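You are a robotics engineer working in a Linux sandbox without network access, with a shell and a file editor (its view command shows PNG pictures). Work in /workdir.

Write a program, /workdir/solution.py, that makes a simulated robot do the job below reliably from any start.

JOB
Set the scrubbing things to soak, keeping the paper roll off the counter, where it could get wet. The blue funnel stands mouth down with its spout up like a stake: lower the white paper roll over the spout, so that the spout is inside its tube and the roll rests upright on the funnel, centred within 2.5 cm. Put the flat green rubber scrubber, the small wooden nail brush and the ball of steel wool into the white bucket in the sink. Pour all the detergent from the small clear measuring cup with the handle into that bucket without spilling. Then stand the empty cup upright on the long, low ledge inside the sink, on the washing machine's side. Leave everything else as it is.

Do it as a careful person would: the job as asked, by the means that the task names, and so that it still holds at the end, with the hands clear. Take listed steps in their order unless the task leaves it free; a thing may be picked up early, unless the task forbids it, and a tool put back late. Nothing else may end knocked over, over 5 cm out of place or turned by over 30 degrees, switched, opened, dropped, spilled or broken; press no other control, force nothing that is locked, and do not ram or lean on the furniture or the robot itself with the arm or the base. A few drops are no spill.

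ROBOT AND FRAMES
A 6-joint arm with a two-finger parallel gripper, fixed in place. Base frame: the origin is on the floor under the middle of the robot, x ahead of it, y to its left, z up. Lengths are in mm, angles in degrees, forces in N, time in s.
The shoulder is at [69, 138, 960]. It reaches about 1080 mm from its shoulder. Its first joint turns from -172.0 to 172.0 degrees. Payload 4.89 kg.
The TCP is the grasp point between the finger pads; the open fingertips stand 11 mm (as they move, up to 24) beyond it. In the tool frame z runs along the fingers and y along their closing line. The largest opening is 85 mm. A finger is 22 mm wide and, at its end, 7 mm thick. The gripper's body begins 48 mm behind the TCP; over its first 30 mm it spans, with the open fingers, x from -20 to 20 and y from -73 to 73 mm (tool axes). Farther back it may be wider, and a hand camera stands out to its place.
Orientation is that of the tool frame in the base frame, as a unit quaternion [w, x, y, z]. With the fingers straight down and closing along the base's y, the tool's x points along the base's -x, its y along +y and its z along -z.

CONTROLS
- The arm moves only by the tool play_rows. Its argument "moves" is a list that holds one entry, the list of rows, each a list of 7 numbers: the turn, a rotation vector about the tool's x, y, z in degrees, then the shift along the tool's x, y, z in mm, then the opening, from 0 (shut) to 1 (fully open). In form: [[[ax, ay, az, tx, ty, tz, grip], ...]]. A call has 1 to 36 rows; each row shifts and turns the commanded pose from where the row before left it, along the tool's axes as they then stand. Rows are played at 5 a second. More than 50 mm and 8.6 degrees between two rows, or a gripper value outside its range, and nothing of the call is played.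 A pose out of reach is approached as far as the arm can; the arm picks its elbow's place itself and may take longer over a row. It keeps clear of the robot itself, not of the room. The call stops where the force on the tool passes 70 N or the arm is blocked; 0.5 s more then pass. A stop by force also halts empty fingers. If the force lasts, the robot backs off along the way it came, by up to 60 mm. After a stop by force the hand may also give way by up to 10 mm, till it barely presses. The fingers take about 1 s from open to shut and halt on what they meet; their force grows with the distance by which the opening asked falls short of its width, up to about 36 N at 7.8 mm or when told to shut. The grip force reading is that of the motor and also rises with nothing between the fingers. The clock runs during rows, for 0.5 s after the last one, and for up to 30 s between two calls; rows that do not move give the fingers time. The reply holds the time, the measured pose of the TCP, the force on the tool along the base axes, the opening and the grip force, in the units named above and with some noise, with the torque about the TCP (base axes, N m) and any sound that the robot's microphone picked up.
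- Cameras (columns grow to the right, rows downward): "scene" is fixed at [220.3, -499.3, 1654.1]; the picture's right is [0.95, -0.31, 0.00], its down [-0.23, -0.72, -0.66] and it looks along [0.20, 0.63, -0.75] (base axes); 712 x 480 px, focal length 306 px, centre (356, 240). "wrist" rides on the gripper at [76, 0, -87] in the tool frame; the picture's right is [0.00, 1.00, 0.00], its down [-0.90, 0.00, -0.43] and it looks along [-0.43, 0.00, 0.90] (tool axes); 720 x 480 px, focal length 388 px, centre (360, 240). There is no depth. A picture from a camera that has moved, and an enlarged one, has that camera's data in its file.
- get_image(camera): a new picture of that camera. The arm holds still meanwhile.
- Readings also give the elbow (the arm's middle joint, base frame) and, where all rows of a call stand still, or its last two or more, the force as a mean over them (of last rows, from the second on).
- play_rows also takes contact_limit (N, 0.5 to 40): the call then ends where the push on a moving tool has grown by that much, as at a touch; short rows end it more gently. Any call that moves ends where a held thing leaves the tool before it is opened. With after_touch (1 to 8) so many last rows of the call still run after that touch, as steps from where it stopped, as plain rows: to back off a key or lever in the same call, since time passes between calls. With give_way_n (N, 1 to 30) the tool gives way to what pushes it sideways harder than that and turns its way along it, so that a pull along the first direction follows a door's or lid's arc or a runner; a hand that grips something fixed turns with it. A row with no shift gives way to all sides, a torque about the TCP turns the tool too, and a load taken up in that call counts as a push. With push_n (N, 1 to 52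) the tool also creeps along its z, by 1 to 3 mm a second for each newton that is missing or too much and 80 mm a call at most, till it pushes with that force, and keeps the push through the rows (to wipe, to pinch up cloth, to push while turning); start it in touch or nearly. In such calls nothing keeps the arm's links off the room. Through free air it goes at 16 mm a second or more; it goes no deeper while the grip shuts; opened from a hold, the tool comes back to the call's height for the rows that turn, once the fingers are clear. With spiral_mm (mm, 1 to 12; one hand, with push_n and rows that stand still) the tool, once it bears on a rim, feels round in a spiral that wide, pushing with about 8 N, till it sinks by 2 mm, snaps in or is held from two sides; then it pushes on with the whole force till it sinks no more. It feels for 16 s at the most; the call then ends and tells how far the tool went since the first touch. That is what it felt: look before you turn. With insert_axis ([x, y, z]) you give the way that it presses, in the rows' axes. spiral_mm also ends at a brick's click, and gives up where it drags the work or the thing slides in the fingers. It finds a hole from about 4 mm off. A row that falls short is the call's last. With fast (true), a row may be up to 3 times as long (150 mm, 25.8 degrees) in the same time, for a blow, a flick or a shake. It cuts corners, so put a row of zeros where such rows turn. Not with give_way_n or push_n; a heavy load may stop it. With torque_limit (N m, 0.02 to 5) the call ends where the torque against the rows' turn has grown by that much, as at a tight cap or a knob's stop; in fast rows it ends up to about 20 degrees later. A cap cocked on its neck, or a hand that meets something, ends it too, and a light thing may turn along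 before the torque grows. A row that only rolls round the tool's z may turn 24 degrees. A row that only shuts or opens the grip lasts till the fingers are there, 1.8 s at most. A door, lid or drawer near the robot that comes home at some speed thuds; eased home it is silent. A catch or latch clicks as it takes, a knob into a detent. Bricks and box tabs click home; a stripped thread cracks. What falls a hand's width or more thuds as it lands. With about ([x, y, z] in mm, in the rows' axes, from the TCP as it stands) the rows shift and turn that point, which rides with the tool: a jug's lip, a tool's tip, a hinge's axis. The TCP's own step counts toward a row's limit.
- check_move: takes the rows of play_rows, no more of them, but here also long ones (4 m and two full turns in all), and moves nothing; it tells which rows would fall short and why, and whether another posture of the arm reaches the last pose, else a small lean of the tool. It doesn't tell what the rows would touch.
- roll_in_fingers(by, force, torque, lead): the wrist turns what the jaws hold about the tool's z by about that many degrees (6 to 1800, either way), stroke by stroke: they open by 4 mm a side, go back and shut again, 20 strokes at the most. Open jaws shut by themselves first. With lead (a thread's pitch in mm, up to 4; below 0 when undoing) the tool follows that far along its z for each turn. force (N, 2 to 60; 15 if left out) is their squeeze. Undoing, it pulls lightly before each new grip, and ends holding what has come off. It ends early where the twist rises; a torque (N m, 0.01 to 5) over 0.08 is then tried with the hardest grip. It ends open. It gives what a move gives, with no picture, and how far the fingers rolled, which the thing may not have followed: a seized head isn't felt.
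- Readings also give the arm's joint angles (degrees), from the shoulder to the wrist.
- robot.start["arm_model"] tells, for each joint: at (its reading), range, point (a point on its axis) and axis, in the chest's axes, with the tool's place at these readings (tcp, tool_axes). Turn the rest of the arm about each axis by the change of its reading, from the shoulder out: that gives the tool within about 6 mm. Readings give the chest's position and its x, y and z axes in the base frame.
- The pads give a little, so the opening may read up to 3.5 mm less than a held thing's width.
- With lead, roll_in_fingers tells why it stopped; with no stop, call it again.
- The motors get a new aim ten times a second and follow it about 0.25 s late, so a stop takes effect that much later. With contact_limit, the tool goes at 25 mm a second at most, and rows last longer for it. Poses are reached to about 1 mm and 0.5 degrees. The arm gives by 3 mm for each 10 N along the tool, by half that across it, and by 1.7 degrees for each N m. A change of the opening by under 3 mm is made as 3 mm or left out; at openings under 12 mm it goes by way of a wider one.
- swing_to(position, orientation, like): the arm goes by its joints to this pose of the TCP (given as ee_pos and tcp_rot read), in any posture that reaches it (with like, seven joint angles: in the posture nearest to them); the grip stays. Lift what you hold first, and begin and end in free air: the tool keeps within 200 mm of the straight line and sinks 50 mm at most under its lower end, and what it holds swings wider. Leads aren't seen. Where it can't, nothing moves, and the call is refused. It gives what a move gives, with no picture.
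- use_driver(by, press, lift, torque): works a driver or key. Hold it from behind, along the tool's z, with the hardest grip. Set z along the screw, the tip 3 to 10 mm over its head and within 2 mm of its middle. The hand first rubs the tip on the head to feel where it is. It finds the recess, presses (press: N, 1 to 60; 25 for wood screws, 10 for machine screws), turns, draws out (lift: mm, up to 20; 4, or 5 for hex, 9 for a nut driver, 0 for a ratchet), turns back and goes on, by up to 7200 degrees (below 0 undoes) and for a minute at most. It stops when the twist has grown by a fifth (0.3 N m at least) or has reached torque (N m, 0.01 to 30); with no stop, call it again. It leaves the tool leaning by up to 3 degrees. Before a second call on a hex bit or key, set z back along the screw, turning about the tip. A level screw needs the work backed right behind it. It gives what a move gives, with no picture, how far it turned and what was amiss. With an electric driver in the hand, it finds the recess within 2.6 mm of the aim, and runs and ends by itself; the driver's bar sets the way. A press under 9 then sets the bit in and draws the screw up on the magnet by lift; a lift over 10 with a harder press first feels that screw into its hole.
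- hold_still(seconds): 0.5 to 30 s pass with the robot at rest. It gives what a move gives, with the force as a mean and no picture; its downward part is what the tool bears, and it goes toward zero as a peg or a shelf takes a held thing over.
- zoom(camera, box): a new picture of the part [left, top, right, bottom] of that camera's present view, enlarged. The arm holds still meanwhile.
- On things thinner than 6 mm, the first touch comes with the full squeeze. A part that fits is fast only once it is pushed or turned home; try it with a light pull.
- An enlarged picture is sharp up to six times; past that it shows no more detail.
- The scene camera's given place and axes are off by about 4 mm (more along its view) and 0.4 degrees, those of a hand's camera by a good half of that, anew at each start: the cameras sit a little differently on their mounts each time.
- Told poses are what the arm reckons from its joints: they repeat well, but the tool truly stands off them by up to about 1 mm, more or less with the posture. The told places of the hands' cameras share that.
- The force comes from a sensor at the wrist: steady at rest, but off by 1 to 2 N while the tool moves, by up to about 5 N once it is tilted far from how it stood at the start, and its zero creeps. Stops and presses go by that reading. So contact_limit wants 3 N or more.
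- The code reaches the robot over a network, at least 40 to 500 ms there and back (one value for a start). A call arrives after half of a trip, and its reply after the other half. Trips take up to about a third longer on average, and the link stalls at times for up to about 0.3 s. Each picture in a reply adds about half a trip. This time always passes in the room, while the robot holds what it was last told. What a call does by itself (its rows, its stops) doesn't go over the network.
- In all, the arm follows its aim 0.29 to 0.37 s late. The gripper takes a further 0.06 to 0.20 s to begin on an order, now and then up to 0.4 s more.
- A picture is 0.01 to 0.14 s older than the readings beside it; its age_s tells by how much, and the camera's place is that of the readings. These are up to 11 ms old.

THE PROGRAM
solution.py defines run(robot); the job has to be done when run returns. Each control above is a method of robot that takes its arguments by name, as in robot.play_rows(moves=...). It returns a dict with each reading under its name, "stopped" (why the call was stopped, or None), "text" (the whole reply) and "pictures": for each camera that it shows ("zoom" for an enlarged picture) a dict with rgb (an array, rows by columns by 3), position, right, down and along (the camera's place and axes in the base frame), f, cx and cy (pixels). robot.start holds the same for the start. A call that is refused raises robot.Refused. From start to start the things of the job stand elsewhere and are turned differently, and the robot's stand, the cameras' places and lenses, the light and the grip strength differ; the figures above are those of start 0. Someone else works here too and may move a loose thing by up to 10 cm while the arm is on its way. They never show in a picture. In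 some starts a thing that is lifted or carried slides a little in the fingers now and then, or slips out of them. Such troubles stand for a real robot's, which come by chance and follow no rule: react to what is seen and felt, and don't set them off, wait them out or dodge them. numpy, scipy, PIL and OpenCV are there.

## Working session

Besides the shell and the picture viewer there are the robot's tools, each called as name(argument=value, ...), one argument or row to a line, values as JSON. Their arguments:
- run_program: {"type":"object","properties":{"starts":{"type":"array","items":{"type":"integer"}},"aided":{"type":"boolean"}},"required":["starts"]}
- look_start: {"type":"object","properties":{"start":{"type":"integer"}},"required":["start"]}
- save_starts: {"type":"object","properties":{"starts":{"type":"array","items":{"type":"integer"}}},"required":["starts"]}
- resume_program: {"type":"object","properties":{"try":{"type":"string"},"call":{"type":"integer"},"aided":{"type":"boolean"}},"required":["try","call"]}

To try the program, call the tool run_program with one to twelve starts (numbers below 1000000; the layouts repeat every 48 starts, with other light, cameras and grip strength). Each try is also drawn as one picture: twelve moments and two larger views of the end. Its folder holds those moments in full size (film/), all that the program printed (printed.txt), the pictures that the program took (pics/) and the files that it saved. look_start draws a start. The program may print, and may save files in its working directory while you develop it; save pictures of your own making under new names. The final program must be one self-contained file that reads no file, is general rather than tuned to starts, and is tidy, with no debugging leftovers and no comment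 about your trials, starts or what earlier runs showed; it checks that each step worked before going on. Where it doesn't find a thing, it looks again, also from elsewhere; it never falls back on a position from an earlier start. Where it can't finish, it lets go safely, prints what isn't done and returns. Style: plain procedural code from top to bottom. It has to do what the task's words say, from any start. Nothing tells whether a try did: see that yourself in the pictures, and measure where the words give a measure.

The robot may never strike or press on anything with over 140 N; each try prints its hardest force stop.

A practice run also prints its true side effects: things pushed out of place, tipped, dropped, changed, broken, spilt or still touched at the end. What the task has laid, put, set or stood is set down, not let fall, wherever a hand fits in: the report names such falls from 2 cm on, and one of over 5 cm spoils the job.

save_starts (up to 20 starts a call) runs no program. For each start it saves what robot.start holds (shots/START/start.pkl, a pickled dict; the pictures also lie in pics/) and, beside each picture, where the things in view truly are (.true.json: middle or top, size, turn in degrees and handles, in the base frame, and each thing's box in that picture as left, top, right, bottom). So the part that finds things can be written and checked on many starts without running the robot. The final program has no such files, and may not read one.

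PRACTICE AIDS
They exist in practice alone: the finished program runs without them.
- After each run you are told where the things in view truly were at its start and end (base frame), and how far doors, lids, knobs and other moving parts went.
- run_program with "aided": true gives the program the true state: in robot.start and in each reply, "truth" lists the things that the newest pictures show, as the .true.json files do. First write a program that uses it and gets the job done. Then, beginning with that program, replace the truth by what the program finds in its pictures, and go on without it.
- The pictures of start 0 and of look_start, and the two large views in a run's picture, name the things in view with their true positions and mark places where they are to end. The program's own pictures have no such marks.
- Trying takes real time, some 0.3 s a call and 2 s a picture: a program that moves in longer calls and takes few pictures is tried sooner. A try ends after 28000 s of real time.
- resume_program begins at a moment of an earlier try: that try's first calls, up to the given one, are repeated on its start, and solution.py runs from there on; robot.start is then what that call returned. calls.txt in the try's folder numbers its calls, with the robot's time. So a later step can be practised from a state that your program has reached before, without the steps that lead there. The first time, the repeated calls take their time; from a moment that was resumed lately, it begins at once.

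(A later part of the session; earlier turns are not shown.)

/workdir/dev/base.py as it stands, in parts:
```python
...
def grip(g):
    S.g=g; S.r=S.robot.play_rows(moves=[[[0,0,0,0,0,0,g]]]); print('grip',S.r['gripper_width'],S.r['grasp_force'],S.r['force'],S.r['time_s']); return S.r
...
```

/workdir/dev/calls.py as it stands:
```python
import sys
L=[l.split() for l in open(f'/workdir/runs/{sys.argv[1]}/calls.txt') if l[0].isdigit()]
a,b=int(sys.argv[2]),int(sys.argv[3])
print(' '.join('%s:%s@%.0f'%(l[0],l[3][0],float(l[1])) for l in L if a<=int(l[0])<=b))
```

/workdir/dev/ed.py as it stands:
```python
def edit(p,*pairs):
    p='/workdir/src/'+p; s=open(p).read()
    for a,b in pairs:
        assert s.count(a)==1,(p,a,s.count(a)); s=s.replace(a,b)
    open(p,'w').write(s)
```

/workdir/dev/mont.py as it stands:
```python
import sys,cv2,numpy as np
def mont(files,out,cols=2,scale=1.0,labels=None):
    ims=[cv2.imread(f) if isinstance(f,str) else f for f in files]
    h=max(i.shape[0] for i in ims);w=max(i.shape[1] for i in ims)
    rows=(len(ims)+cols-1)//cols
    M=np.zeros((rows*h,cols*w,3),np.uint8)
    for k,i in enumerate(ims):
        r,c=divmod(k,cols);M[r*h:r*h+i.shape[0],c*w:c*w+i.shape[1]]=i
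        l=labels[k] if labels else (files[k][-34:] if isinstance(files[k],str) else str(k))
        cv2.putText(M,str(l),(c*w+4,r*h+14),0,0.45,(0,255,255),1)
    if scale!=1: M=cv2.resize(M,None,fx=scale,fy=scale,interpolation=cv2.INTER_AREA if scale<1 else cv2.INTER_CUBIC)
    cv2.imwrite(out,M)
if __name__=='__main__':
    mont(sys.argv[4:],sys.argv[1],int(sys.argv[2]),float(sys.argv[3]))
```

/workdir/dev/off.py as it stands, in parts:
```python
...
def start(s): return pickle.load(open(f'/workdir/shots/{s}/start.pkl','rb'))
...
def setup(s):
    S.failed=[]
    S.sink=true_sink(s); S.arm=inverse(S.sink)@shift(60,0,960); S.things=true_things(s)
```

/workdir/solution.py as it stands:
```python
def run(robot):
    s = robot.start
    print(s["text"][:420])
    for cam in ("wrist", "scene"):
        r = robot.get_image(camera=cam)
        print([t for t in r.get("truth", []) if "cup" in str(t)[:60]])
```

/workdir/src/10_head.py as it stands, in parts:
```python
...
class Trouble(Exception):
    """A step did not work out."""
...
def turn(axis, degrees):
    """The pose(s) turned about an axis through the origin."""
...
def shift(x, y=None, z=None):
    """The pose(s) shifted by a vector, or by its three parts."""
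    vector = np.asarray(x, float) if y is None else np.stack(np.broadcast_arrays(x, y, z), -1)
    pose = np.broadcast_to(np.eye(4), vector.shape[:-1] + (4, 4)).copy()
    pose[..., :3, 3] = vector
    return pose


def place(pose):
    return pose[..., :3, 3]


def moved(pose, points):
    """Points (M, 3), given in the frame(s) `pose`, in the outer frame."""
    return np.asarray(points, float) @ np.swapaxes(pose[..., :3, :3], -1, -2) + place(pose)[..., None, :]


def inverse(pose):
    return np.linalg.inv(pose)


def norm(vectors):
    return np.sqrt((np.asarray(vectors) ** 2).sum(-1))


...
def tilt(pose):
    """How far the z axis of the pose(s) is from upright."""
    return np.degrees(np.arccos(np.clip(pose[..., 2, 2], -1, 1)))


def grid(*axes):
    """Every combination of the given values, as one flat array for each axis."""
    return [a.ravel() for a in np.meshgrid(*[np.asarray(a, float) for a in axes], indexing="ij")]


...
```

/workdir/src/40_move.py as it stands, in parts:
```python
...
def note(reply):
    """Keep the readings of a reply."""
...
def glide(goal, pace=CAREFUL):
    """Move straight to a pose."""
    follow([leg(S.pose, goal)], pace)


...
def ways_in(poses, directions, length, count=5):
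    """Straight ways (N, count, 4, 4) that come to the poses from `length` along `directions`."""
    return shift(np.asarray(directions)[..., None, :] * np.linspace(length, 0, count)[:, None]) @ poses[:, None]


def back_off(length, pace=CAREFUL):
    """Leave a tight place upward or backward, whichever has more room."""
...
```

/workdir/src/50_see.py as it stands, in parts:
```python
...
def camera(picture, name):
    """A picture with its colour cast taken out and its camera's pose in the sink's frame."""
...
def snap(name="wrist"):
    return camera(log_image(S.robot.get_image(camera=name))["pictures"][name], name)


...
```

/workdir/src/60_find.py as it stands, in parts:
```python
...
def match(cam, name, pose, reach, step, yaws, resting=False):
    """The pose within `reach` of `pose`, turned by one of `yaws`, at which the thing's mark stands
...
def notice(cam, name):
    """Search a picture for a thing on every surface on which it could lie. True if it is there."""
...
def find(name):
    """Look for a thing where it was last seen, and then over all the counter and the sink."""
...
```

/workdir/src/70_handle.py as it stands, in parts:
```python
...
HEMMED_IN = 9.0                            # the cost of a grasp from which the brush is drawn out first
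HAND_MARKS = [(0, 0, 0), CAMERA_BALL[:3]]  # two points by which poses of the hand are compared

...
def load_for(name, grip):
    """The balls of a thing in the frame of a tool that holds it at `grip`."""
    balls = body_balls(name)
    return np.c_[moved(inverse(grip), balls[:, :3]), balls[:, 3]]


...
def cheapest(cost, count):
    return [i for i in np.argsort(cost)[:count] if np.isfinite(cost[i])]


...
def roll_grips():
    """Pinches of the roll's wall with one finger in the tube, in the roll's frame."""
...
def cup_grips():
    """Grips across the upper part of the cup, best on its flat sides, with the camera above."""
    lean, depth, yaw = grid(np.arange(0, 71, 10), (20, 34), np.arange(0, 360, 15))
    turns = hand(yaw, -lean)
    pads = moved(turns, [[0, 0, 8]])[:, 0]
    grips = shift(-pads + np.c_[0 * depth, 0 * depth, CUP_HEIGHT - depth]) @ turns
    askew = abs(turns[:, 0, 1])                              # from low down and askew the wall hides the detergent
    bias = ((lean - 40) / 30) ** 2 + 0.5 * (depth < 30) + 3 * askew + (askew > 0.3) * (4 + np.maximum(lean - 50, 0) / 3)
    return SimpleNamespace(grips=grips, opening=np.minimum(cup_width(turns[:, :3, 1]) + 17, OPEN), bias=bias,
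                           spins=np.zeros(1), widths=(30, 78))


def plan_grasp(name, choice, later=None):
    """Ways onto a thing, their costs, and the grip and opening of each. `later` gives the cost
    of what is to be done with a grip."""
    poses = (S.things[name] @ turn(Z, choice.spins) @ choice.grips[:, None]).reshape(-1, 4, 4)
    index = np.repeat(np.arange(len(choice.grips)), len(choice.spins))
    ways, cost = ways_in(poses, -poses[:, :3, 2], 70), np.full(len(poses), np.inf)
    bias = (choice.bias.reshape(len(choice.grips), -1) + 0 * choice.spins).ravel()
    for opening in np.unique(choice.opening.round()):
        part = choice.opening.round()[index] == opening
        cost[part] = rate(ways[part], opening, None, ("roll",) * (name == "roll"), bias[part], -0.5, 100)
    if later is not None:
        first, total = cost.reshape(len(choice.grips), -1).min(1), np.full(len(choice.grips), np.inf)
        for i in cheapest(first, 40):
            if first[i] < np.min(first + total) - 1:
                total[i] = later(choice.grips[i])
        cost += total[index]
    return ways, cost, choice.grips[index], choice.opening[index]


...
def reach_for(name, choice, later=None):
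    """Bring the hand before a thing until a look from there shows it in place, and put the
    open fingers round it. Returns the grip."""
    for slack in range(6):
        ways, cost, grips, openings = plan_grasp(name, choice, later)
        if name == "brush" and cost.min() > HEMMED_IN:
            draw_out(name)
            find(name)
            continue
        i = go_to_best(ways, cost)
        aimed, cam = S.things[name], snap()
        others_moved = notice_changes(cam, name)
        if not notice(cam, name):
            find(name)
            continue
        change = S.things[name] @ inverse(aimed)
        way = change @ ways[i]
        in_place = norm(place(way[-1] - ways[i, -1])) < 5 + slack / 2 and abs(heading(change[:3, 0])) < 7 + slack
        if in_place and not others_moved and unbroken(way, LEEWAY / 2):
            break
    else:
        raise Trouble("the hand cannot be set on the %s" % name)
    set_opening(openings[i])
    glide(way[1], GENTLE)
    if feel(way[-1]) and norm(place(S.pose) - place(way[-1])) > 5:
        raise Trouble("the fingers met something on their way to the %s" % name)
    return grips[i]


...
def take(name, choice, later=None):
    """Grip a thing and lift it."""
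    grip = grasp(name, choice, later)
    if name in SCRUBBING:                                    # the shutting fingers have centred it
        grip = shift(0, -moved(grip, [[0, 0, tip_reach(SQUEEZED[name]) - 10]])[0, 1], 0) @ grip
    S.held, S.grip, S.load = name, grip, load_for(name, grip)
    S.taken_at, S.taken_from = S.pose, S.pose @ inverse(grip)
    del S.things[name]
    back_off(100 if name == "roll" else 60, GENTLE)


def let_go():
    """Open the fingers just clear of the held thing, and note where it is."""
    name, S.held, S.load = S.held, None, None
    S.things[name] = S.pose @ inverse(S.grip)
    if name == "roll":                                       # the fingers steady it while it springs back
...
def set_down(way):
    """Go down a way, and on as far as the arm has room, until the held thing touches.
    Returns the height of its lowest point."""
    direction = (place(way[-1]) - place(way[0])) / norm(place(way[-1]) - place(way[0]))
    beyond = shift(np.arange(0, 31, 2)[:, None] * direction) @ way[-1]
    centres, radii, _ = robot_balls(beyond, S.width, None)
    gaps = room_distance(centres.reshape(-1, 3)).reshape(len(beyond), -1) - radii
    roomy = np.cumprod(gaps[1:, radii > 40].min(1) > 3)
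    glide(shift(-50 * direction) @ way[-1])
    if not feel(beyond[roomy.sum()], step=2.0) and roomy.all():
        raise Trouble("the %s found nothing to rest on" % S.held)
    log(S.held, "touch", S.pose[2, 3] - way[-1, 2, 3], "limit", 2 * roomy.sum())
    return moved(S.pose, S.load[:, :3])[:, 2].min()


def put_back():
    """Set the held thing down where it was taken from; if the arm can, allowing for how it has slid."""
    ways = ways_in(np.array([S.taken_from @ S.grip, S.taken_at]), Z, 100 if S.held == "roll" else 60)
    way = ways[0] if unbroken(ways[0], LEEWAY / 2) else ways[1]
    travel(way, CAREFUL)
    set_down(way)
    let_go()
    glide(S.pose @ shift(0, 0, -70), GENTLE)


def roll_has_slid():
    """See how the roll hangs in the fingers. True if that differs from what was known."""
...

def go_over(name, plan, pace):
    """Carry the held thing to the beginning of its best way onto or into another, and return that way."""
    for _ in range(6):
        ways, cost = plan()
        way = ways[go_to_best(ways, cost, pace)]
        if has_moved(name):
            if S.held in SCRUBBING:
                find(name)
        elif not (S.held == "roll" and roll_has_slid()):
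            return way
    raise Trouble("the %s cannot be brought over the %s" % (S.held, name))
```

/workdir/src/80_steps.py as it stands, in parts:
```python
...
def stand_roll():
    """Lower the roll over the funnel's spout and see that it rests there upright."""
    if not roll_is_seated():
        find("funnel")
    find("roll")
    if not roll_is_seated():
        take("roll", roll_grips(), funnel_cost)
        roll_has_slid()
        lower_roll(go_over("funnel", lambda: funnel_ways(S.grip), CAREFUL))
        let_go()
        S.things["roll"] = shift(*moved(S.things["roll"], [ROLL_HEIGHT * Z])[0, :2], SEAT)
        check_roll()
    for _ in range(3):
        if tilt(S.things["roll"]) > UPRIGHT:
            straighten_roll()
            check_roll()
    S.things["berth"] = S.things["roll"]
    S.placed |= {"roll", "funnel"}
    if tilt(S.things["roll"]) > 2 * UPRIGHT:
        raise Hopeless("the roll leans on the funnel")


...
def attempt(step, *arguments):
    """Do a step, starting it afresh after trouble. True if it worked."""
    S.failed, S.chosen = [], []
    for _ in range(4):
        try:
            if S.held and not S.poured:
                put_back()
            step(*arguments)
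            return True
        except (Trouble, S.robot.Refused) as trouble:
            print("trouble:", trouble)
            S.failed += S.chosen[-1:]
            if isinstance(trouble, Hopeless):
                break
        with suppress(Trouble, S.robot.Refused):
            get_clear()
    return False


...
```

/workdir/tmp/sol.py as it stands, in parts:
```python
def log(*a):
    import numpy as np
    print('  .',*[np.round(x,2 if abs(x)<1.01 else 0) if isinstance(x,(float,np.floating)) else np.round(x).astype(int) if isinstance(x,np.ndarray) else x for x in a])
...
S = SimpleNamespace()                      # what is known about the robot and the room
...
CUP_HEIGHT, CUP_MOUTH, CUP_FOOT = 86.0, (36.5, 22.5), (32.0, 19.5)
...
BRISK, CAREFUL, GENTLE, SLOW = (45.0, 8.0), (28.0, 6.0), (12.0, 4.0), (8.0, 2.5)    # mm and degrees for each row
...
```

```bash
cd /workdir && cp keep/solution_056.py solution.py
cd dev; ls ../runs/058_start41/pics; for r in 056_start39 056_start40; do ls ../runs/$r/pics/*.png | xargs -n1 basename | sed 's/.png//;s/_wrist/w/;s/_scene/s/' | awk '{printf "%d:%s ", NR-1, $0}'; echo; done; grep -n hold_still ../runs/056_start39/calls.txt ../runs/056_start40/calls.txt | awk '{print $1,$2}' | sed 's/.*start//' | tr '\n' ' '; python3 calls.py 056_start40 17 60; python3 calls.py 056_start39 66 165
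```

```text
156_wrist.json
156_wrist.png
157_scene.json
157_scene.png
0:000s 1:000w 2:003w 3:007w 4:011w 5:012s 6:015w 7:019w 8:023w 9:030w 10:034s 11:035w 12:047w 13:051w 14:054w 15:060w 16:067s 17:078w 18:082w 19:086w 20:091w 21:102w 22:106w 23:110w 24:114w 25:118w 26:121w 27:125w 28:129w 29:132w 30:136w 31:140w 32:143w 33:147w 34:152w 35:157w 36:162w 37:175w 38:179w 39:183w 40:188s 41:198w 42:201w 43:204w 44:209w 45:215s 46:224w 47:228w 48:231w 49:235w 50:242s 51:248w 52:260w 
0:000s 1:000w 2:004w 3:008w 4:012w 5:013s 6:017w 7:020w 8:026w 9:044w 10:047w 11:052w 12:056w 13:064w 14:068s 15:069w 16:080w 17:084w 18:090w 19:095w 20:101s 21:112w 22:115w 23:128w 24:132w 25:136w 26:142s 27:152w 28:155w 29:160w 30:164w 31:170s 32:180w 33:184w 34:189w 35:194w 36:204w 37:207w 38:211w 39:218s 40:225w 41:237w 
39/calls.txt:33:33 65.6 39/calls.txt:56:56 119.3 39/calls.txt:75:75 158.8 39/calls.txt:135:135 343.5 39/calls.txt:157:157 400.0 39/calls.txt:182:182 461.6 39/calls.txt:207:207 536.1 39/calls.txt:214:214 563.9 40/calls.txt:26:26 67.5 40/calls.txt:55:55 139.5 40/calls.txt:79:79 217.2 40/calls.txt:114:114 310.8 40/calls.txt:139:139 379.9 40/calls.txt:182:182 515.5 40/calls.txt:190:190 543.8 17:c@42 18:p@47 19:p@52 20:g@52 21:p@56 22:p@58 23:p@62 24:p@64 25:p@66 26:h@68 27:p@69 28:p@72 29:p@74 30:c@75 31:p@81 32:g@82 33:c@83 34:p@86 35:g@86 36:c@89 37:p@94 38:g@94 39:c@98 40:p@99 41:g@100 42:p@104 43:p@106 44:p@110 45:p@112 46:p@116 47:g@116 48:c@119 49:p@123 50:g@123 51:g@124 52:p@128 53:p@133 54:p@138 55:h@140 56:p@141 57:p@143 58:p@146 59:p@148 60:g@148
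66:c@137 67:p@144 68:g@144 69:p@147 70:p@149 71:p@153 72:g@153 73:p@155 74:p@158 75:h@159 76:p@160 77:p@163 78:p@165 79:c@165 80:p@172 81:g@172 82:c@178 83:p@184 84:g@184 85:c@189 86:p@195 87:g@195 88:c@201 89:p@207 90:g@207 91:c@212 92:p@218 93:g@218 94:c@221 95:p@226 96:g@226 97:c@231 98:p@237 99:g@237 100:c@240 101:p@245 102:g@245 103:c@250 104:p@256 105:g@256 106:c@262 107:p@268 108:g@268 109:c@274 110:p@280 111:g@280 112:c@286 113:p@292 114:g@292 115:c@297 116:p@303 117:g@303 118:p@306 119:p@309 120:c@309 121:p@310 122:g@310 123:c@314 124:p@320 125:p@326 126:g@326 127:p@330 128:p@332 129:p@335 130:g@335 131:p@338 132:p@340 133:c@342 134:p@342 135:h@344 136:p@345 137:p@347 138:p@349 139:c@351 140:p@355 141:p@363 142:g@363 143:c@365 144:p@368 145:g@369 146:p@371 147:p@373 148:p@377 149:g@377 150:p@379 151:p@382 152:c@383 153:p@387 154:g@387 155:p@392 156:p@399 157:h@400 158:p@402 159:p@406 160:p@407 161:c@407 162:p@411 163:g@411 164:c@413 165:p@417
```

```bash
cd /workdir/dev && python3 - <<'EOF'
import glob, cv2
from mont import mont
fs=['/workdir/runs/058_start41/pics/156_wrist.png']
for r,idx in (('056_start40',(8,9,10,13)),('056_start39',(20,21,22,23,24,36,37))):
    L=sorted(glob.glob(f'/workdir/runs/{r}/pics/*.png')); fs+=[L[i] for i in idx]
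mont([cv2.resize(cv2.imread(f),(720,480)) for f in fs],'/workdir/tmp/m.png',4,.55)
EOF
```

```text
(no output)
```

View /workdir/tmp/m.png

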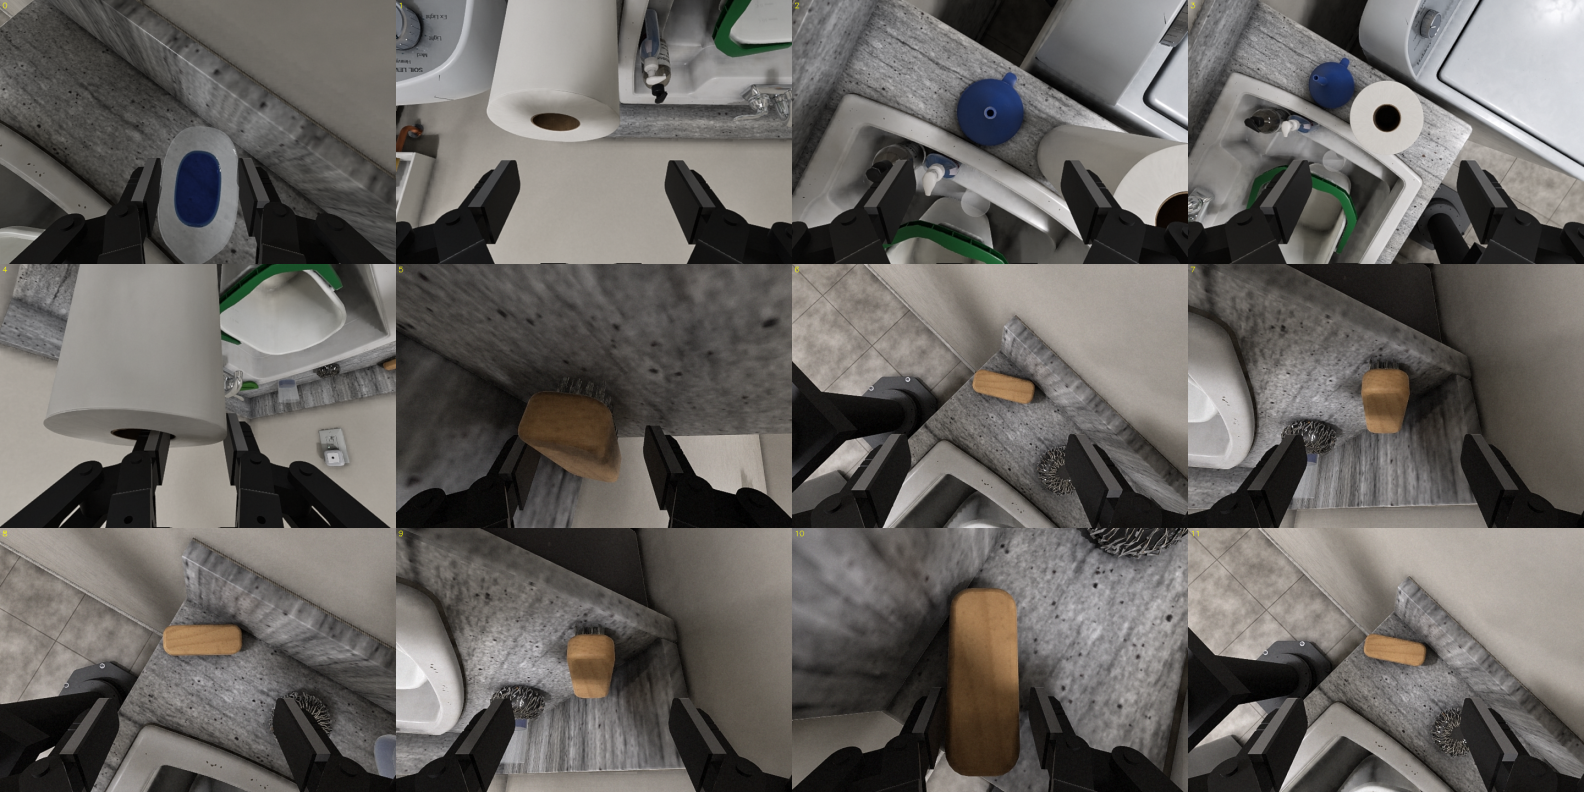

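```bash
cd /workdir && cat src/05_log.py; ls runs | grep -E "^0(48|51)" | tr '\n' ' '; ls runs/051_start*/ | head -12; tail -32 $(ls -d runs/051_start* | head -1)/log.txt 2>/dev/null | cut -c1-170
```

```text
def log(*a):
    import numpy as np
    print('  .',*[np.round(x,2 if abs(x)<1.01 else 0) if isinstance(x,(float,np.floating)) else np.round(x).astype(int) if isinstance(x,np.ndarray) else x for x in a])
def log_reply(r):
    for t in r['text'].split('\n'):
        if 'leant' in t or (t.startswith('stopped') and 'as was asked' not in t) or 'sound' in t or 'heard' in t: print('  !',r['time_s'],t[:110])
def log_image(r):
    S.last=r
    t=r.get('truth'); t=t['things'] if isinstance(t,dict) else t
    S.seen=getattr(S,'seen',{})
    for k in t or []:
        n={'kitchen roll':'roll','funnel':'funnel','silicone scrubber':'scrubber','bucket':'bucket','nail brush':'brush','steel scourer':'wool','measuring cup':'cup'}.get(k['name'])
        if n:
            c=moved(inverse(S.sink),[k['centre']])[0]; o=S.seen.get(n,k['centre']); S.seen[n]=k['centre']; o=moved(inverse(S.sink),[o])[0]
            if norm(c-o)>12 and abs(c[2]-o[2])<30 and n!=S.held: log('MOVED',n,o,c)
            if n==S.held and n!='roll':
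                e=S.pose@inverse(S.grip); d=moved(inverse(e),[c])[0]-[0,0,SLABS[n][-1][4]/2]
                if norm(d)>8 or abs(k['tilt']-tilt(e))>6: log('SLID',n,d,k['tilt'],tilt(e))
    return r
def log_truth(name,*poses):
    import pickle
    t=S.last.get('truth'); t=t['things'] if isinstance(t,dict) else t
    for k in t or []:
        if k['name']=='kitchen roll':
            c=moved(inverse(S.sink),[k['centre']])[0]
            log('   true tilt',k['tilt'],'errs',*[S.pose[:3,:3].T@(moved(p,[115*Z])[0]-c)*0+inverse(poses[0])[:3,:3]@(moved(p,[115*Z])[0]-c) for p in poses],'lean',round(180-tilt(S.pose)))
            S.n=getattr(S,'n',0)+1; pickle.dump((S.last['pictures']['wrist'],k,S.sink,S.lens,S.pose,S.held,poses),open('roll%d.pkl'%S.n,'wb'))
048_start100 048_start103 048_start104 048_start106 048_start109 048_start110 048_start112 048_start113 048_start115 048_start118 048_start119 048_start121 051_start107 051_start116 051_start122 051_start123 051_start124 051_start125 051_start127 051_start128 051_start130 051_start131 051_start97 051_start98 runs/051_start107/:
calls.txt
film
film.png
pics
printed.txt
roll1.pkl
roll2.pkl
roll3.pkl
solution.py

runs/051_start116/:
```

```bash
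cd /workdir && grep -h -E "SLID|slipped" runs/0[3-5]*_start*/printed.txt -H | sed 's/runs\///;s/\/printed.txt//' | cut -c1-110 | head -40; grep -n "log" src/[1-9]*.py | grep -v "np.log" | cut -c1-170
```

```text
031_start30:trouble: the roll slipped out of the fingers
031_start59:trouble: the brush slipped out of the fingers
031_start9:trouble: the roll slipped out of the fingers
045_start30:  . SLID scrubber [-8 -9 -4] 14 13.0
045_start51:  . SLID scrubber [ 1 14 -2] 19 20.0
045_start54:  . SLID scrubber [ -2 -10  -2] 7 7.0
045_start54:  . SLID wool [ 4  0 -8] 13 13.0
045_start57:  . SLID scrubber [ -3 -18  -1] 16 18.0
045_start60:  . SLID scrubber [ -4 -11  -2] 7 7.0
045_start63:  . SLID scrubber [ -2 -10  -1] 12 13.0
045_start66:  . SLID scrubber [-2 -9 -1] 7 7.0
045_start9:  . SLID scrubber [ 3 10 -2] 26 26.0
045_start9:trouble: the cup slipped out of the fingers
047_start0:  . SLID scrubber [ -3 -10  -2] 7 7.0
047_start21:  . SLID scrubber [-2  8 -1] 8 8.0
047_start21:  . SLID wool [-5  0 -7] 11 11.0
047_start33:  . SLID scrubber [ -3 -10  -1] 7 7.0
047_start33:  . SLID wool [ 6  1 -6] 0 0.33
047_start60:  . SLID scrubber [ -3 -11  -1] 8 7.0
047_start60:  . SLID brush [3 0 3] 81 24.0
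047_start60:  . SLID wool [ 2  0 -8] 4 4.0
047_start69:  . SLID scrubber [ -2 -10  -1] 7 7.0
047_start72:  . SLID scrubber [  0 -10  -2] 7 7.0
047_start72:  . SLID wool [ 3  0 -8] 32 32.0
047_start81:  . SLID scrubber [-2 -8 -1] 7 7.0
047_start81:  . SLID wool [ 6 -1 -7] 5 5.0
047_start9:  . SLID scrubber [ 9 10 -2] 27 26.0
048_start100:  . SLID scrubber [ 8 10 -2] 15 15.0
048_start103:  . SLID scrubber [-4 -9  0] 13 13.0
048_start104:  . SLID scrubber [ -3 -10  -1] 7 7.0
048_start106:  . SLID scrubber [  0 -10   0] 12 12.0
048_start109:  . SLID scrubber [ 0 -9  0] 7 7.0
048_start110:  . SLID scrubber [-4 -9 -2] 4 5.0
048_start112:  . SLID scrubber [-1 -9 -1] 12 13.0
048_start113:  . SLID scrubber [ -2 -10  -1] 7 7.0
048_start115:  . SLID scrubber [ -1 -10  -2] 12 12.0
048_start118:  . SLID scrubber [-1 -9  0] 6 7.0
048_start118:  . SLID wool [ 3  0 -8] 15 15.0
048_start118:  . SLID cup [-1  1  3] 7 0.02
048_start118:  . SLID cup [-2  0  3] 8 0.36
src/40_move.py:14:    log_reply(reply)
src/50_see.py:47:    return camera(log_image(S.robot.get_image(camera=name))["pictures"][name], name)
src/60_find.py:192:        log("trace", share, place(pose) - place(S.things[name]), tilt(pose))
src/60_find.py:262:    if view == "wrist": log("last look", name, score, place(inverse(S.things[name]) @ pose), "lean", 180 - tilt(S.pose), "cam z", (S.pose @ S.mount)[2,
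src/70_handle.py:146:        log("touch", S.pose[2, 3] - way[2, 2, 3])
src/70_handle.py:221:    log(S.held, "touch", S.pose[2, 3] - way[-1, 2, 3], "limit", 2 * roomy.sum())
src/70_handle.py:239:    log("held", share, moved(inverse(expected) @ pose, [0 * Z, ROLL_HEIGHT * Z]).ravel() - [0, 0, 0, 0, 0, 230], tilt(pose))
src/70_handle.py:240:    log_truth("roll", expected, pose)
src/80_steps.py:37:                log("roll touch", S.pose[2, 3] - way[-1, 2, 3], across, along)
src/80_steps.py:41:        log("miss", S.pose[2, 3] - way[-1, 2, 3])
src/80_steps.py:52:    log("roll off", place(S.things["roll"]) - place(S.things["funnel"]), tilt(S.things["roll"]))
src/80_steps.py:53:    log_truth("roll", S.things["roll"])
src/80_steps.py:146:        log(name, "in bucket", score, place(pose) - place(S.things[name]))
src/80_steps.py:200:    log("turned", cup_askew(), heading(S.things["cup"][:3, 0]), heading((S.pose @ inverse(grip))[:3, 0]), grip[0, 1], 180 - tilt(grip), cost.min())
src/80_steps.py:215:    log("cup grip", S.grip[0, 1], 180 - tilt(S.grip))
src/80_steps.py:225:        log("cup left", score)
src/80_steps.py:240:    log("cup stands", *shares)
```

```bash
cd /workdir && grep -H -E "SLID cup" runs/0[3-5]*_start*/printed.txt | sed 's/runs\///;s/\/printed.txt//' | cut -c1-80 | tail -30; echo; tail -22 runs/045_start9/printed.txt | cut -c1-150; grep -H "slipped" runs/*/printed.txt | sed 's/runs\///;s/\/printed.txt:trouble://'; grep -h "cup grip" runs/048*/printed.txt runs/051*/printed.txt | tr -d '\n' | sed 's/  . cup grip/;/g'
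```

```text
048_start118:  . SLID cup [-1  1  3] 7 0.02
048_start118:  . SLID cup [-2  0  3] 8 0.36
051_start128:  . SLID cup [-3  0  8] 7 0.33

  .    true tilt 0 errs [-1  0 -1] [ 0  0 -2] lean 34
  . roll touch 5.0 0.0 0.0
  . trace 0.76 [0 1 0] 2.0
  . roll off [ 0  2 55] 2.0
  .    true tilt 2 errs [ 0  1 -1] lean 34
  . SLID scrubber [ 3 10 -2] 26 26.0
  . scrubber touch -6.0 limit 18
  . scrubber in bucket 0.93 [ -5   1 -16]
  . brush touch -6.0 limit 24
  . brush in bucket 0.92 [ -3   1 -20]
  . wool touch -4.0 limit 10
  . MOVED brush [ 19 371 656] [ 20 383 656]
  . wool in bucket 0.59 [ -4  -1 -21]
  ! 351.6 heard: thud
  ! 351.6 stopped in row 11: the held thing left the tool; the commanded pose is now the measured one
trouble: the cup slipped out of the fingers
trouble: no clear way
trouble: no clear way
trouble: no clear way
not done: pouring the detergent into the bucket
trouble: the emptied cup is not in the hand
not done: standing the empty cup on the ledge
031_start30 the roll slipped out of the fingers
031_start59 the brush slipped out of the fingers
031_start9 the roll slipped out of the fingers
045_start9 the cup slipped out of the fingers
056_start39 the brush slipped out of the fingers
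056_start39 the brush slipped out of the fingers
056_start40 the roll slipped out of the fingers
056_start41 the cup slipped out of the fingers
```

```bash
cd /workdir
cat dev/x_cup.py; cat dev/mk.sh; grep -h " held " runs/048*/printed.txt runs/051*/printed.txt | tr -d '[]' | awk '{printf "%s/%s ", $3, $9}'; echo; cat dev/dry.py | head -70
```

```text
def run(robot):
    start = dict(robot.start); r = robot.hold_still(seconds=0.5); start.update(r)
    import json
    start["pictures"] = {n: robot.get_image(camera=n)["pictures"][n] for n in ("scene", "wrist")}
    start["arm_model"] = {"point": [[60, 0, 0]]}
    robot.start = start
    get_bearings(robot)
    attempt(survey2)
    global play
    old = play
    def play(poses, **o):
        r = old(poses, **o)
        if S.held == "cup":
            t = robot.get_image(camera="scene")["truth"]; t = t["things"] if isinstance(t, dict) else t
            for k in t:
                if k["name"] == "measuring cup":
                    c = moved(inverse(S.sink), [k["centre"]])[0]; e = S.pose @ inverse(S.grip)
                    log("cup in tool", moved(inverse(S.pose), [c])[0], "exp", moved(inverse(S.grip), [43 * Z])[0], "tilt", k["tilt"], tilt(e), "w", S.width, r["grasp_force"], "closing", S.grip[:3, 1] * 100, "lean", 180 - tilt(S.grip))
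        return r
    print(attempt(pour), attempt(stand_cup))


def survey2():
    cam = look_into_bucket(); calibrate(cam); move_sink(sink_offset(cam), [cam]); notice(cam, "bucket")
    S.things["cup"] = shift(220, 590, COUNTER); S.things.pop("unseen"); S.things["berth"] = shift(40, -160, SEAT)
#!/bin/bash
# build solution.py from the parts, with an optional test ending
cd /workdir; cat src/[0-9]*.py $1 > solution.py; python3 -m py_compile solution.py && wc -l solution.py
0.65/-1 0.66/-2 0.69/0 0.57/0 0.64/0 0.56/-2 0.62/-2 0.58/1 0.57/1 0.47/-1 0.59/0 0.49/-3 0.49/-4 0.46/0 0.46/0 0.69/-1 0.62/-1 0.55/-2 0.63/-2 0.54/-1 0.54/0 0.59/-2 0.57/-3 0.5/1 0.52/0 0.64/-1 0.61/-1 0.7/-1 0.66/0 0.51/0 0.53/0 0.52/-3 0.48/-1 0.64/0 0.7/0 0.55/-1 0.58/-1 0.64/-2 0.65/-2 0.55/-2 0.49/-6 0.48/0 0.62/0 0.56/2 0.47/-5 0.58/-7 0.58/0 0.49/0 0.56/1 0.56/1 0.58/0 
"""planning only: python3 dry.py seed start..."""
from off import *
import io,contextlib
seed=int(sys.argv[1])
class Refused(Exception): pass
TRACK={}
def play(poses,**o):
    S.pose=poses[-1].copy(); TRACK['rows']+=len(poses); return {'stopped':None}
def feel(goal,limit=4,step=4):
    if S.held:
        for p in leg(S.pose,goal)[1:] if 0 else between(S.pose,goal,np.linspace(0,1,60)):
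            S.pose=p
            low=moved(p,S.load[:,:3]); floor=SEAT+2 if S.held=='roll' and norm(low.mean(0)[:2]-place(S.things['funnel'])[:2])<30 else None
            if floor and low[:,2].min()<floor or not floor and room_distance(low,SLABS).min()<2: return True
        return False
    S.pose=goal; return S.opening==0
def set_opening(o):
    S.opening=float(np.clip(o,0,OPEN)); S.width=S.opening if o>0 else SQUEEZED.get(TRACK['name'],0)+ (0 if TRACK['name']!='cup' else 0); return S.width
_take=sol.take
def take(name,*a):
    TRACK['name']=name; r=_take(name,*a)
    if name=='cup': S.width=cup_width(S.grip[:3,1])-4
    return r
def draw_out(name):
    _draw(name); pose=S.things[name]; S.things[name]=shift(*(place(S.pose)[:2]-place(pose)[:2]),0)@pose; print('drawn')
_draw=sol.draw_out
def find(name):
    top = SLABS[name][-1][4] * Z
    try: look_down_on(place(S.things[name])+top)
    except NoWay: print('cannot look at',name)
def stands():
    look_down_on(place(S.things['cup'])+86*Z); return True
for k,v in dict(play=play,feel=feel,set_opening=set_opening,take=take,draw_out=draw_out,pause=lambda s:None,arm_agrees=lambda p:True,snap=lambda *a:None,
    notice=lambda *a:True,notice_changes=lambda *a:False,has_moved=lambda *n:False,find=find,cup_stands=stands,log=lambda *a:None,log_truth=lambda *a:None,
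    trace_roll=lambda cam,pose,*a,**k:(pose@shift(5*Z),1.0),
    spot=lambda cam,name,pose,*a:(pose,0.0 if name=='cup' else 1.0)).items(): setattr(sol,k,v)
def scatter(rng):
    for name in rng.permutation(['funnel','roll','scrubber','brush','wool','cup'])[:3]:
        for _ in range(60):
            a=rng.uniform(0,7); P=shift(*(rng.uniform(40,100)*np.array([np.cos(a),np.sin(a)])),0)@S.things[name]@turn(Z,rng.uniform(-20,20))
            b=moved(P,body_balls(name)[:,:3]); foot=b[b[:,2]<P[2,3]+3]
            if room_distance(b+5*Z,(name,)).min()>4 and (room_distance(foot-5*Z,SLABS)<3).mean()>.7: S.things[name]=P; break
for s in map(int,sys.argv[2:]):
    t=time.time(); setup(s); st=start(s); S.robot=SimpleNamespace(Refused=Refused); S.opening=S.width=OPEN; S.held=S.load=None; S.placed=set(); S.poured=False
    S.lens={'wrist':np.eye(4)}; note(st); S.mount=inverse(S.pose)@camera(st['pictures']['wrist'],'wrist').pose; TRACK['rows']=0
    if seed: scatter(np.random.default_rng(seed*100+s))
    start_things=dict(S.things)
    out=io.StringIO()
    with contextlib.redirect_stdout(out):
        look_into_bucket()
        for st in ((stand_roll,),(soak,'scrubber'),(soak,'brush'),(soak,'wool'),(pour,),(stand_cup,)):
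            if not attempt(*st): print('FAILED',st[0].__name__,*st[1:],place(start_things[st[1] if st[1:] else 'roll' if st[0] is stand_roll else 'cup']))
    txt=out.getvalue().replace('trouble: ','').strip().replace('\n','; ')
    print(seed,s,'rows',TRACK['rows'],'cpu',round(time.time()-t),txt,flush=True)
```

```bash
cd /workdir && cat > solution.py <<'EOF'
import numpy as np
from scipy.spatial.transform import Rotation
def run(robot):
    w, x, y, z = robot.start["tcp_rot"]
    up = Rotation.from_quat([x, y, z, w]).as_matrix().T @ [0, 0, 1]
    depth = 20
    for goal in (20, 34, 27, 20, 13, 6, -1, -8):
        d = (depth - goal) * up / 3
        robot.play_rows(moves=[[[0, 0, 0, *d, 0.72]] * 3]); depth = goal
        r = robot.play_rows(moves=[[[0, 0, 0, 0, 0, 0, 0.0]]])
        r2 = robot.hold_still(seconds=1.0)
        rgb = robot.get_image(camera="wrist")["pictures"]["wrist"]["rgb"].astype(float)
        red, green, blue = np.log(rgb + 8).transpose(2, 0, 1)
        m = np.clip((blue - red - .28) / .24, 0, 1) * np.clip((blue - green - .1) / .2, 0, 1)
        v, u = np.indices(m.shape)
        print(goal, r["gripper_width"], r2["gripper_width"], r2["grasp_force"], round(m.sum()), round((m * u).sum() / m.sum(), 1), round((m * v).sum() / m.sum(), 1))
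        robot.play_rows(moves=[[[0, 0, 0, 0, 0, 0, 0.72]]])
EOF
```

```text
(no output)
```

resume_program(
  try="056_start41",
  call=122,
)

```text
start 41: the program ran to its end; ended at 344 s after 40 calls; force stops 0; side effects: none; picture: runs/059_start41/film.png
truly, at the start (base frame, mm): kitchen roll middle [77.0, -639.0, 1029.0], turned 125.0 degrees; funnel middle [212.0, -778.0, 976.0], turned -5.0 degrees; silicone scrubber middle [798.0, -453.0, 935.0], turned -135.0 degrees; bucket middle [482.0, -441.0, 751.0], turned -129.0 degrees; nail brush middle [561.0, -26.0, 931.0], turned 95.0 degrees; steel scourer middle [634.0, -113.0, 931.0], turned 71.0 degrees; measuring cup middle [752.0, -235.0, 957.0], turned 68.0 degrees; sink ledge top [242.0, -607.0, 828.0], turned -135.0 degrees; swivel spout middle [603.0, -549.0, 1019.0], turned to 35.5 degrees (shut -35.0, open 60.0)
truly, at the end (base frame, mm): kitchen roll middle [202.0, -778.0, 1085.0], turned -66.0 degrees; funnel middle [209.0, -783.0, 976.0], turned -6.0 degrees; silicone scrubber middle [485.0, -389.0, 633.0], turned 99.0 degrees; bucket middle [482.0, -441.0, 751.0], turned -129.0 degrees; nail brush middle [493.0, -356.0, 656.0], turned 126.0 degrees; steel scourer middle [447.0, -438.0, 644.0], turned -58.0 degrees; measuring cup middle [751.0, -235.0, 957.0], turned 73.0 degrees; sink ledge top [242.0, -607.0, 828.0], turned -135.0 degrees; hot tap handle middle [717.0, -522.0, 969.0], turned to 0.0 degrees (shut 0.0, open 80.0); swivel spout middle [603.0, -549.0, 1019.0], turned to 35.5 degrees (shut -35.0, open 60.0); cold tap handle middle [638.0, -602.0, 969.0], turned to 0.0 degrees (shut 0.0, open 80.0)
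truly, parts that move: swivel spout turns from -35 (shut) to 60 (open) degrees: 35.5 at the start, 35.5 to 35.5 on the way, 35.5 at the end; hand soap pump slides from 0 (shut) to 9 (open) mm: -0 at the start, -0 to -0 on the way, -0 at the end; castile soap pump slides from 0 (shut) to 9 (open) mm: -0 at the start, -0 to -0 on the way, -0 at the end; cold tap handle turns from 0 (shut) to 80 (open) degrees: 0 at the start, 0 to 0 on the way, 0 at the end; bucket handle turns from 0 (shut) to 164 (open) degrees: -0 at the start, -0 to -0 on the way, -0 at the end; hot tap handle turns from 0 (shut) to 80 (open) degrees: 0 at the start, 0 to 0 on the way, 0 at the end; soil level dial turns from 0 (shut) to 114 (open) degrees: 76 at the start, 76 to 76 on the way, 76 at the end; wash temperature dial turns from 0 (shut) to 114 (open) degrees: 76 at the start, 76 to 76 on the way, 76 at the end
20 47.4 47.4 22.7 12834 360.5 341.2
34 47.4 46.6 22.1 15383 360.6 341.6
27 46.2 46.2 23.0 14004 361.2 340.6
20 46.6 46.6 22.3 12809 361.1 340.0
13 46.6 46.6 22.5 11858 361.2 341.8
6 47.4 47.4 23.4 10924 361.0 341.3
-1 47.4 47.4 23.1 10099 360.9 340.8
-8 47.4 47.4 22.1 9339 360.8 340.3
```

```bash
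cd /workdir && cat > tmp/e2.py <<'EOF'
import sys
sys.path.insert(0, '/workdir/dev')
from ed import edit
edit('70_handle.py',
 ('''    """Grips across the upper part of the cup, best on its flat sides, with the camera above."""
    lean, depth, yaw = grid(np.arange(0, 71, 10), (20, 34), np.arange(0, 360, 15))
''', '''    """Grips across the upper part of the cup, best deep and on its flat sides, with the camera above."""
    lean, depth, yaw = grid(np.arange(0, 71, 10), (20, 27, 34), np.arange(0, 360, 15))
'''),
 ('''    bias = ((lean - 40) / 30) ** 2 + 0.5 * (depth < 30) + 3 * askew + (askew > 0.3) * (4 + np.maximum(lean - 50, 0) / 3)
''', '''    bias = ((lean - 40) / 30) ** 2 + (26 - depth) / 3 + 3 * askew + (askew > 0.3) * (4 + np.maximum(lean - 50, 0) / 3)
'''),
 ('''        for i in cheapest(first, 40):
''', '''        for i in cheapest(first, 60):
'''),
 ('''    open fingers round it. Returns the grip."""
    for slack in range(6):
''', '''    open fingers round it. Returns the grip."""
    shows_badly = False                                      # from there, while a look from above has it in place
    for slack in range(6):
'''),
 ('''        if not notice(cam, name):
            find(name)
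            continue
''', '''        if not notice(cam, name) and not shows_badly:
            find(name)
            shows_badly = norm(place(S.things[name] - aimed)) < 4
            continue
'''),
 ('''    del S.things[name]
    back_off(100 if name == "roll" else 60, GENTLE)
''', '''    del S.things[name]
    if name == "cup":
        S.level = detergent_level()
    back_off(100 if name == "roll" else 60, GENTLE)
    if has_slid() and place(S.grip - grip)[2] > SUNK:
        put_back()
        raise Trouble("the %s slid in the fingers" % name)
'''),
 ('''    direction = (place(way[-1]) - place(way[0])) / norm(place(way[-1]) - place(way[0]))
''', '''    length = norm(place(way[-1] - way[0]))
    direction = place(way[-1] - way[0]) / length
'''),
 ('''    glide(shift(-50 * direction) @ way[-1])
''', '''    if length > 50:
        glide(shift(-50 * direction) @ way[-1])
'''),
 ('''    ways = ways_in(np.array([S.taken_from @ S.grip, S.taken_at]), Z, 100 if S.held == "roll" else 60)
''', '''    ends = np.array([S.taken_from @ S.grip, S.taken_at])
    ways = ways_in(ends, Z, np.clip(place(S.pose - ends[0])[2], 20, 100 if S.held == "roll" else 60))
'''),
 ('''def go_over(name, plan, pace):
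''', '''def detergent_level():
    """By how much the detergent in the held cup shows above the height at which it is expected."""
    cam, pose = snap(), S.pose @ inverse(S.grip)
    heights = np.arange(-50, 15, 2.0)
    scores = [match(cam, "cup", shift(height * Z) @ pose, 7, 1, (-10, -5, 0, 5, 10))[1] for height in heights]
    log("level", heights[np.argmax(scores)], max(scores))
    return heights[np.argmax(scores)] if max(scores) > 0.5 else np.nan


def cup_has_slid():
    """See by its detergent how low the cup hangs in the fingers. True if that is lower than was known."""
    sunk = S.level - detergent_level()
    if sunk > 5:
        S.grip = shift(sunk * Z) @ S.grip
        S.load = load_for("cup", S.grip)
    return sunk > 5


def has_slid():
    return S.held == "roll" and roll_has_slid() or S.held == "cup" and cup_has_slid()


def go_over(name, plan, pace):
'''),
 ('''        elif not (S.held == "roll" and roll_has_slid()):
''', '''        elif not has_slid():
'''),
 ('''HAND_MARKS = [''', '''SUNK = 9.0                                 # how far a lifted thing may slide before it is gripped anew
HAND_MARKS = ['''))
edit('80_steps.py',
 ('''        take("roll", roll_grips(), funnel_cost)
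        roll_has_slid()
''', '''        take("roll", roll_grips(), funnel_cost)
'''),
 ('''    for _ in range(4):
        try:
''', '''    for _ in range(6):
        try:
'''),
 ('''    log("cup grip", S.grip[0, 1], 180 - tilt(S.grip))
''', '''    log("cup grip", S.grip[0, 1], 180 - tilt(S.grip), "depth", CUP_HEIGHT - moved(S.grip, [[0, 0, 8]])[0, 2])
'''))
EOF
python3 tmp/e2.py && dev/mk.sh && cat dev/off.py | head -30
```

```text
1654 solution.py
import sys,glob,types,json,pickle,os,time
sys.path.insert(0,'/workdir/dev')
import numpy as np, cv2
from mont import mont
np.set_printoptions(suppress=True,precision=1,linewidth=160)
def source(): return ''.join(open(f).read() for f in sorted(glob.glob('/workdir/src/[0-9]*.py')))
_t='/workdir/tmp/sol%d.tmp'%os.getpid(); open(_t,'w').write(source()); os.replace(_t,'/workdir/tmp/sol.py'); sys.path.insert(0,'/workdir/tmp')
from sol import *
import sol
NAMES={'kitchen roll':'roll','funnel':'funnel','silicone scrubber':'scrubber','bucket':'bucket','nail brush':'brush','steel scourer':'wool','measuring cup':'cup'}
def truth(s):
    d={}
    for c in ('scene','wrist'):
        for t in json.load(open(f'/workdir/shots/{s}/pics/000_{c}.true.json'))['things']: d[t['name']]=t
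    return d
def start(s): return pickle.load(open(f'/workdir/shots/{s}/start.pkl','rb'))
def true_sink(s):
    l=truth(s)['sink ledge']; return shift(*l['top'][:2],0)@turn(Z,l['yaw']+90)
def true_things(s):
    K=true_sink(s);out={}
    for n,t in truth(s).items():
        if n in NAMES:
            P=inverse(K)@shift(*t['centre'][:2],0 if n=='bucket' else t['foot_top_z'][0])@turn(Z,t['yaw'])
            if n=='funnel': P=P@shift(-10,0,0)
            if n=='silicone scrubber': P=shift(278,494,928)@turn(Z,156)
            out[NAMES[n]]=P
    return out
def setup(s):
    S.failed=[]
    S.sink=true_sink(s); S.arm=inverse(S.sink)@shift(60,0,960); S.things=true_things(s)
```

save_starts(
  starts=[36,37,38,39,40,41,42,43,44,45,46,47],
)

```text
shots/36: start.pkl, pics/000_scene.true.json, pics/000_wrist.true.json
shots/37: start.pkl, pics/000_scene.true.json, pics/000_wrist.true.json
shots/38: start.pkl, pics/000_scene.true.json, pics/000_wrist.true.json
shots/39: start.pkl, pics/000_scene.true.json, pics/000_wrist.true.json
shots/40: start.pkl, pics/000_scene.true.json, pics/000_wrist.true.json
shots/41: start.pkl, pics/000_scene.true.json, pics/000_wrist.true.json
shots/42: start.pkl, pics/000_scene.true.json, pics/000_wrist.true.json
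shots/43: start.pkl, pics/000_scene.true.json, pics/000_wrist.true.json
shots/44: start.pkl, pics/000_scene.true.json, pics/000_wrist.true.json
shots/45: start.pkl, pics/000_scene.true.json, pics/000_wrist.true.json
shots/46: start.pkl, pics/000_scene.true.json, pics/000_wrist.true.json
shots/47: start.pkl, pics/000_scene.true.json, pics/000_wrist.true.json
```

```bash
cd /workdir/dev && cat > lev.py <<'EOF'
from off import *
sol.log=lambda *a:None
setup(41); S.lens={'wrist':np.eye(4),'scene':np.eye(4)}; st=start(41); note(st); mount=inverse(S.pose)@camera(st['pictures']['wrist'],'wrist').pose
def load(f):
    j=json.load(open(f[:-4]+'.json')); j={k.replace('_mm',''):v for k,v in j.items()}
    j['rgb']=cv2.imread(f)[:,:,::-1].copy(); return j
fs=sorted(glob.glob('/workdir/runs/059_start41/pics/*wrist.png'))+['/workdir/runs/058_start41/pics/156_wrist.png']
print(json.load(open(fs[0][:-4]+'.json')))
grip=None
for f,d in zip(fs,(20,34,27,20,13,6,-1,-8,-8)):
    cam=camera(load(f),'wrist'); S.pose=cam.pose@inverse(mount)
    if grip is None: grip=inverse(S.things['cup']@turn(Z,10))@S.pose
    S.grip=grip; sol.snap=lambda *a:cam
    t=time.time(); print(d-20, sol.detergent_level(), round(time.time()-t,2))
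EOF
OMP_NUM_THREADS=1 python3 lev.py 2>&1 | tail -12 | cut -c1-300
```

```text
{'position': [749.9, -237.4, 1102.1], 'right': [0.9939, -0.1101, -0.0022], 'down': [-0.1072, -0.9628, -0.2482], 'along': [0.0252, 0.247, -0.9687], 'f': 387.5, 'cx': 360.0, 'cy': 240.0, 'age_s': 0.048}
0 0.0 0.57
14 -2.0 0.57
7 14.0 0.58
0 6.0 0.57
-7 0.0 0.58
-14 -8.0 0.58
-21 -14.0 0.57
-28 -22.0 0.57
-28 -30.0 0.57
```

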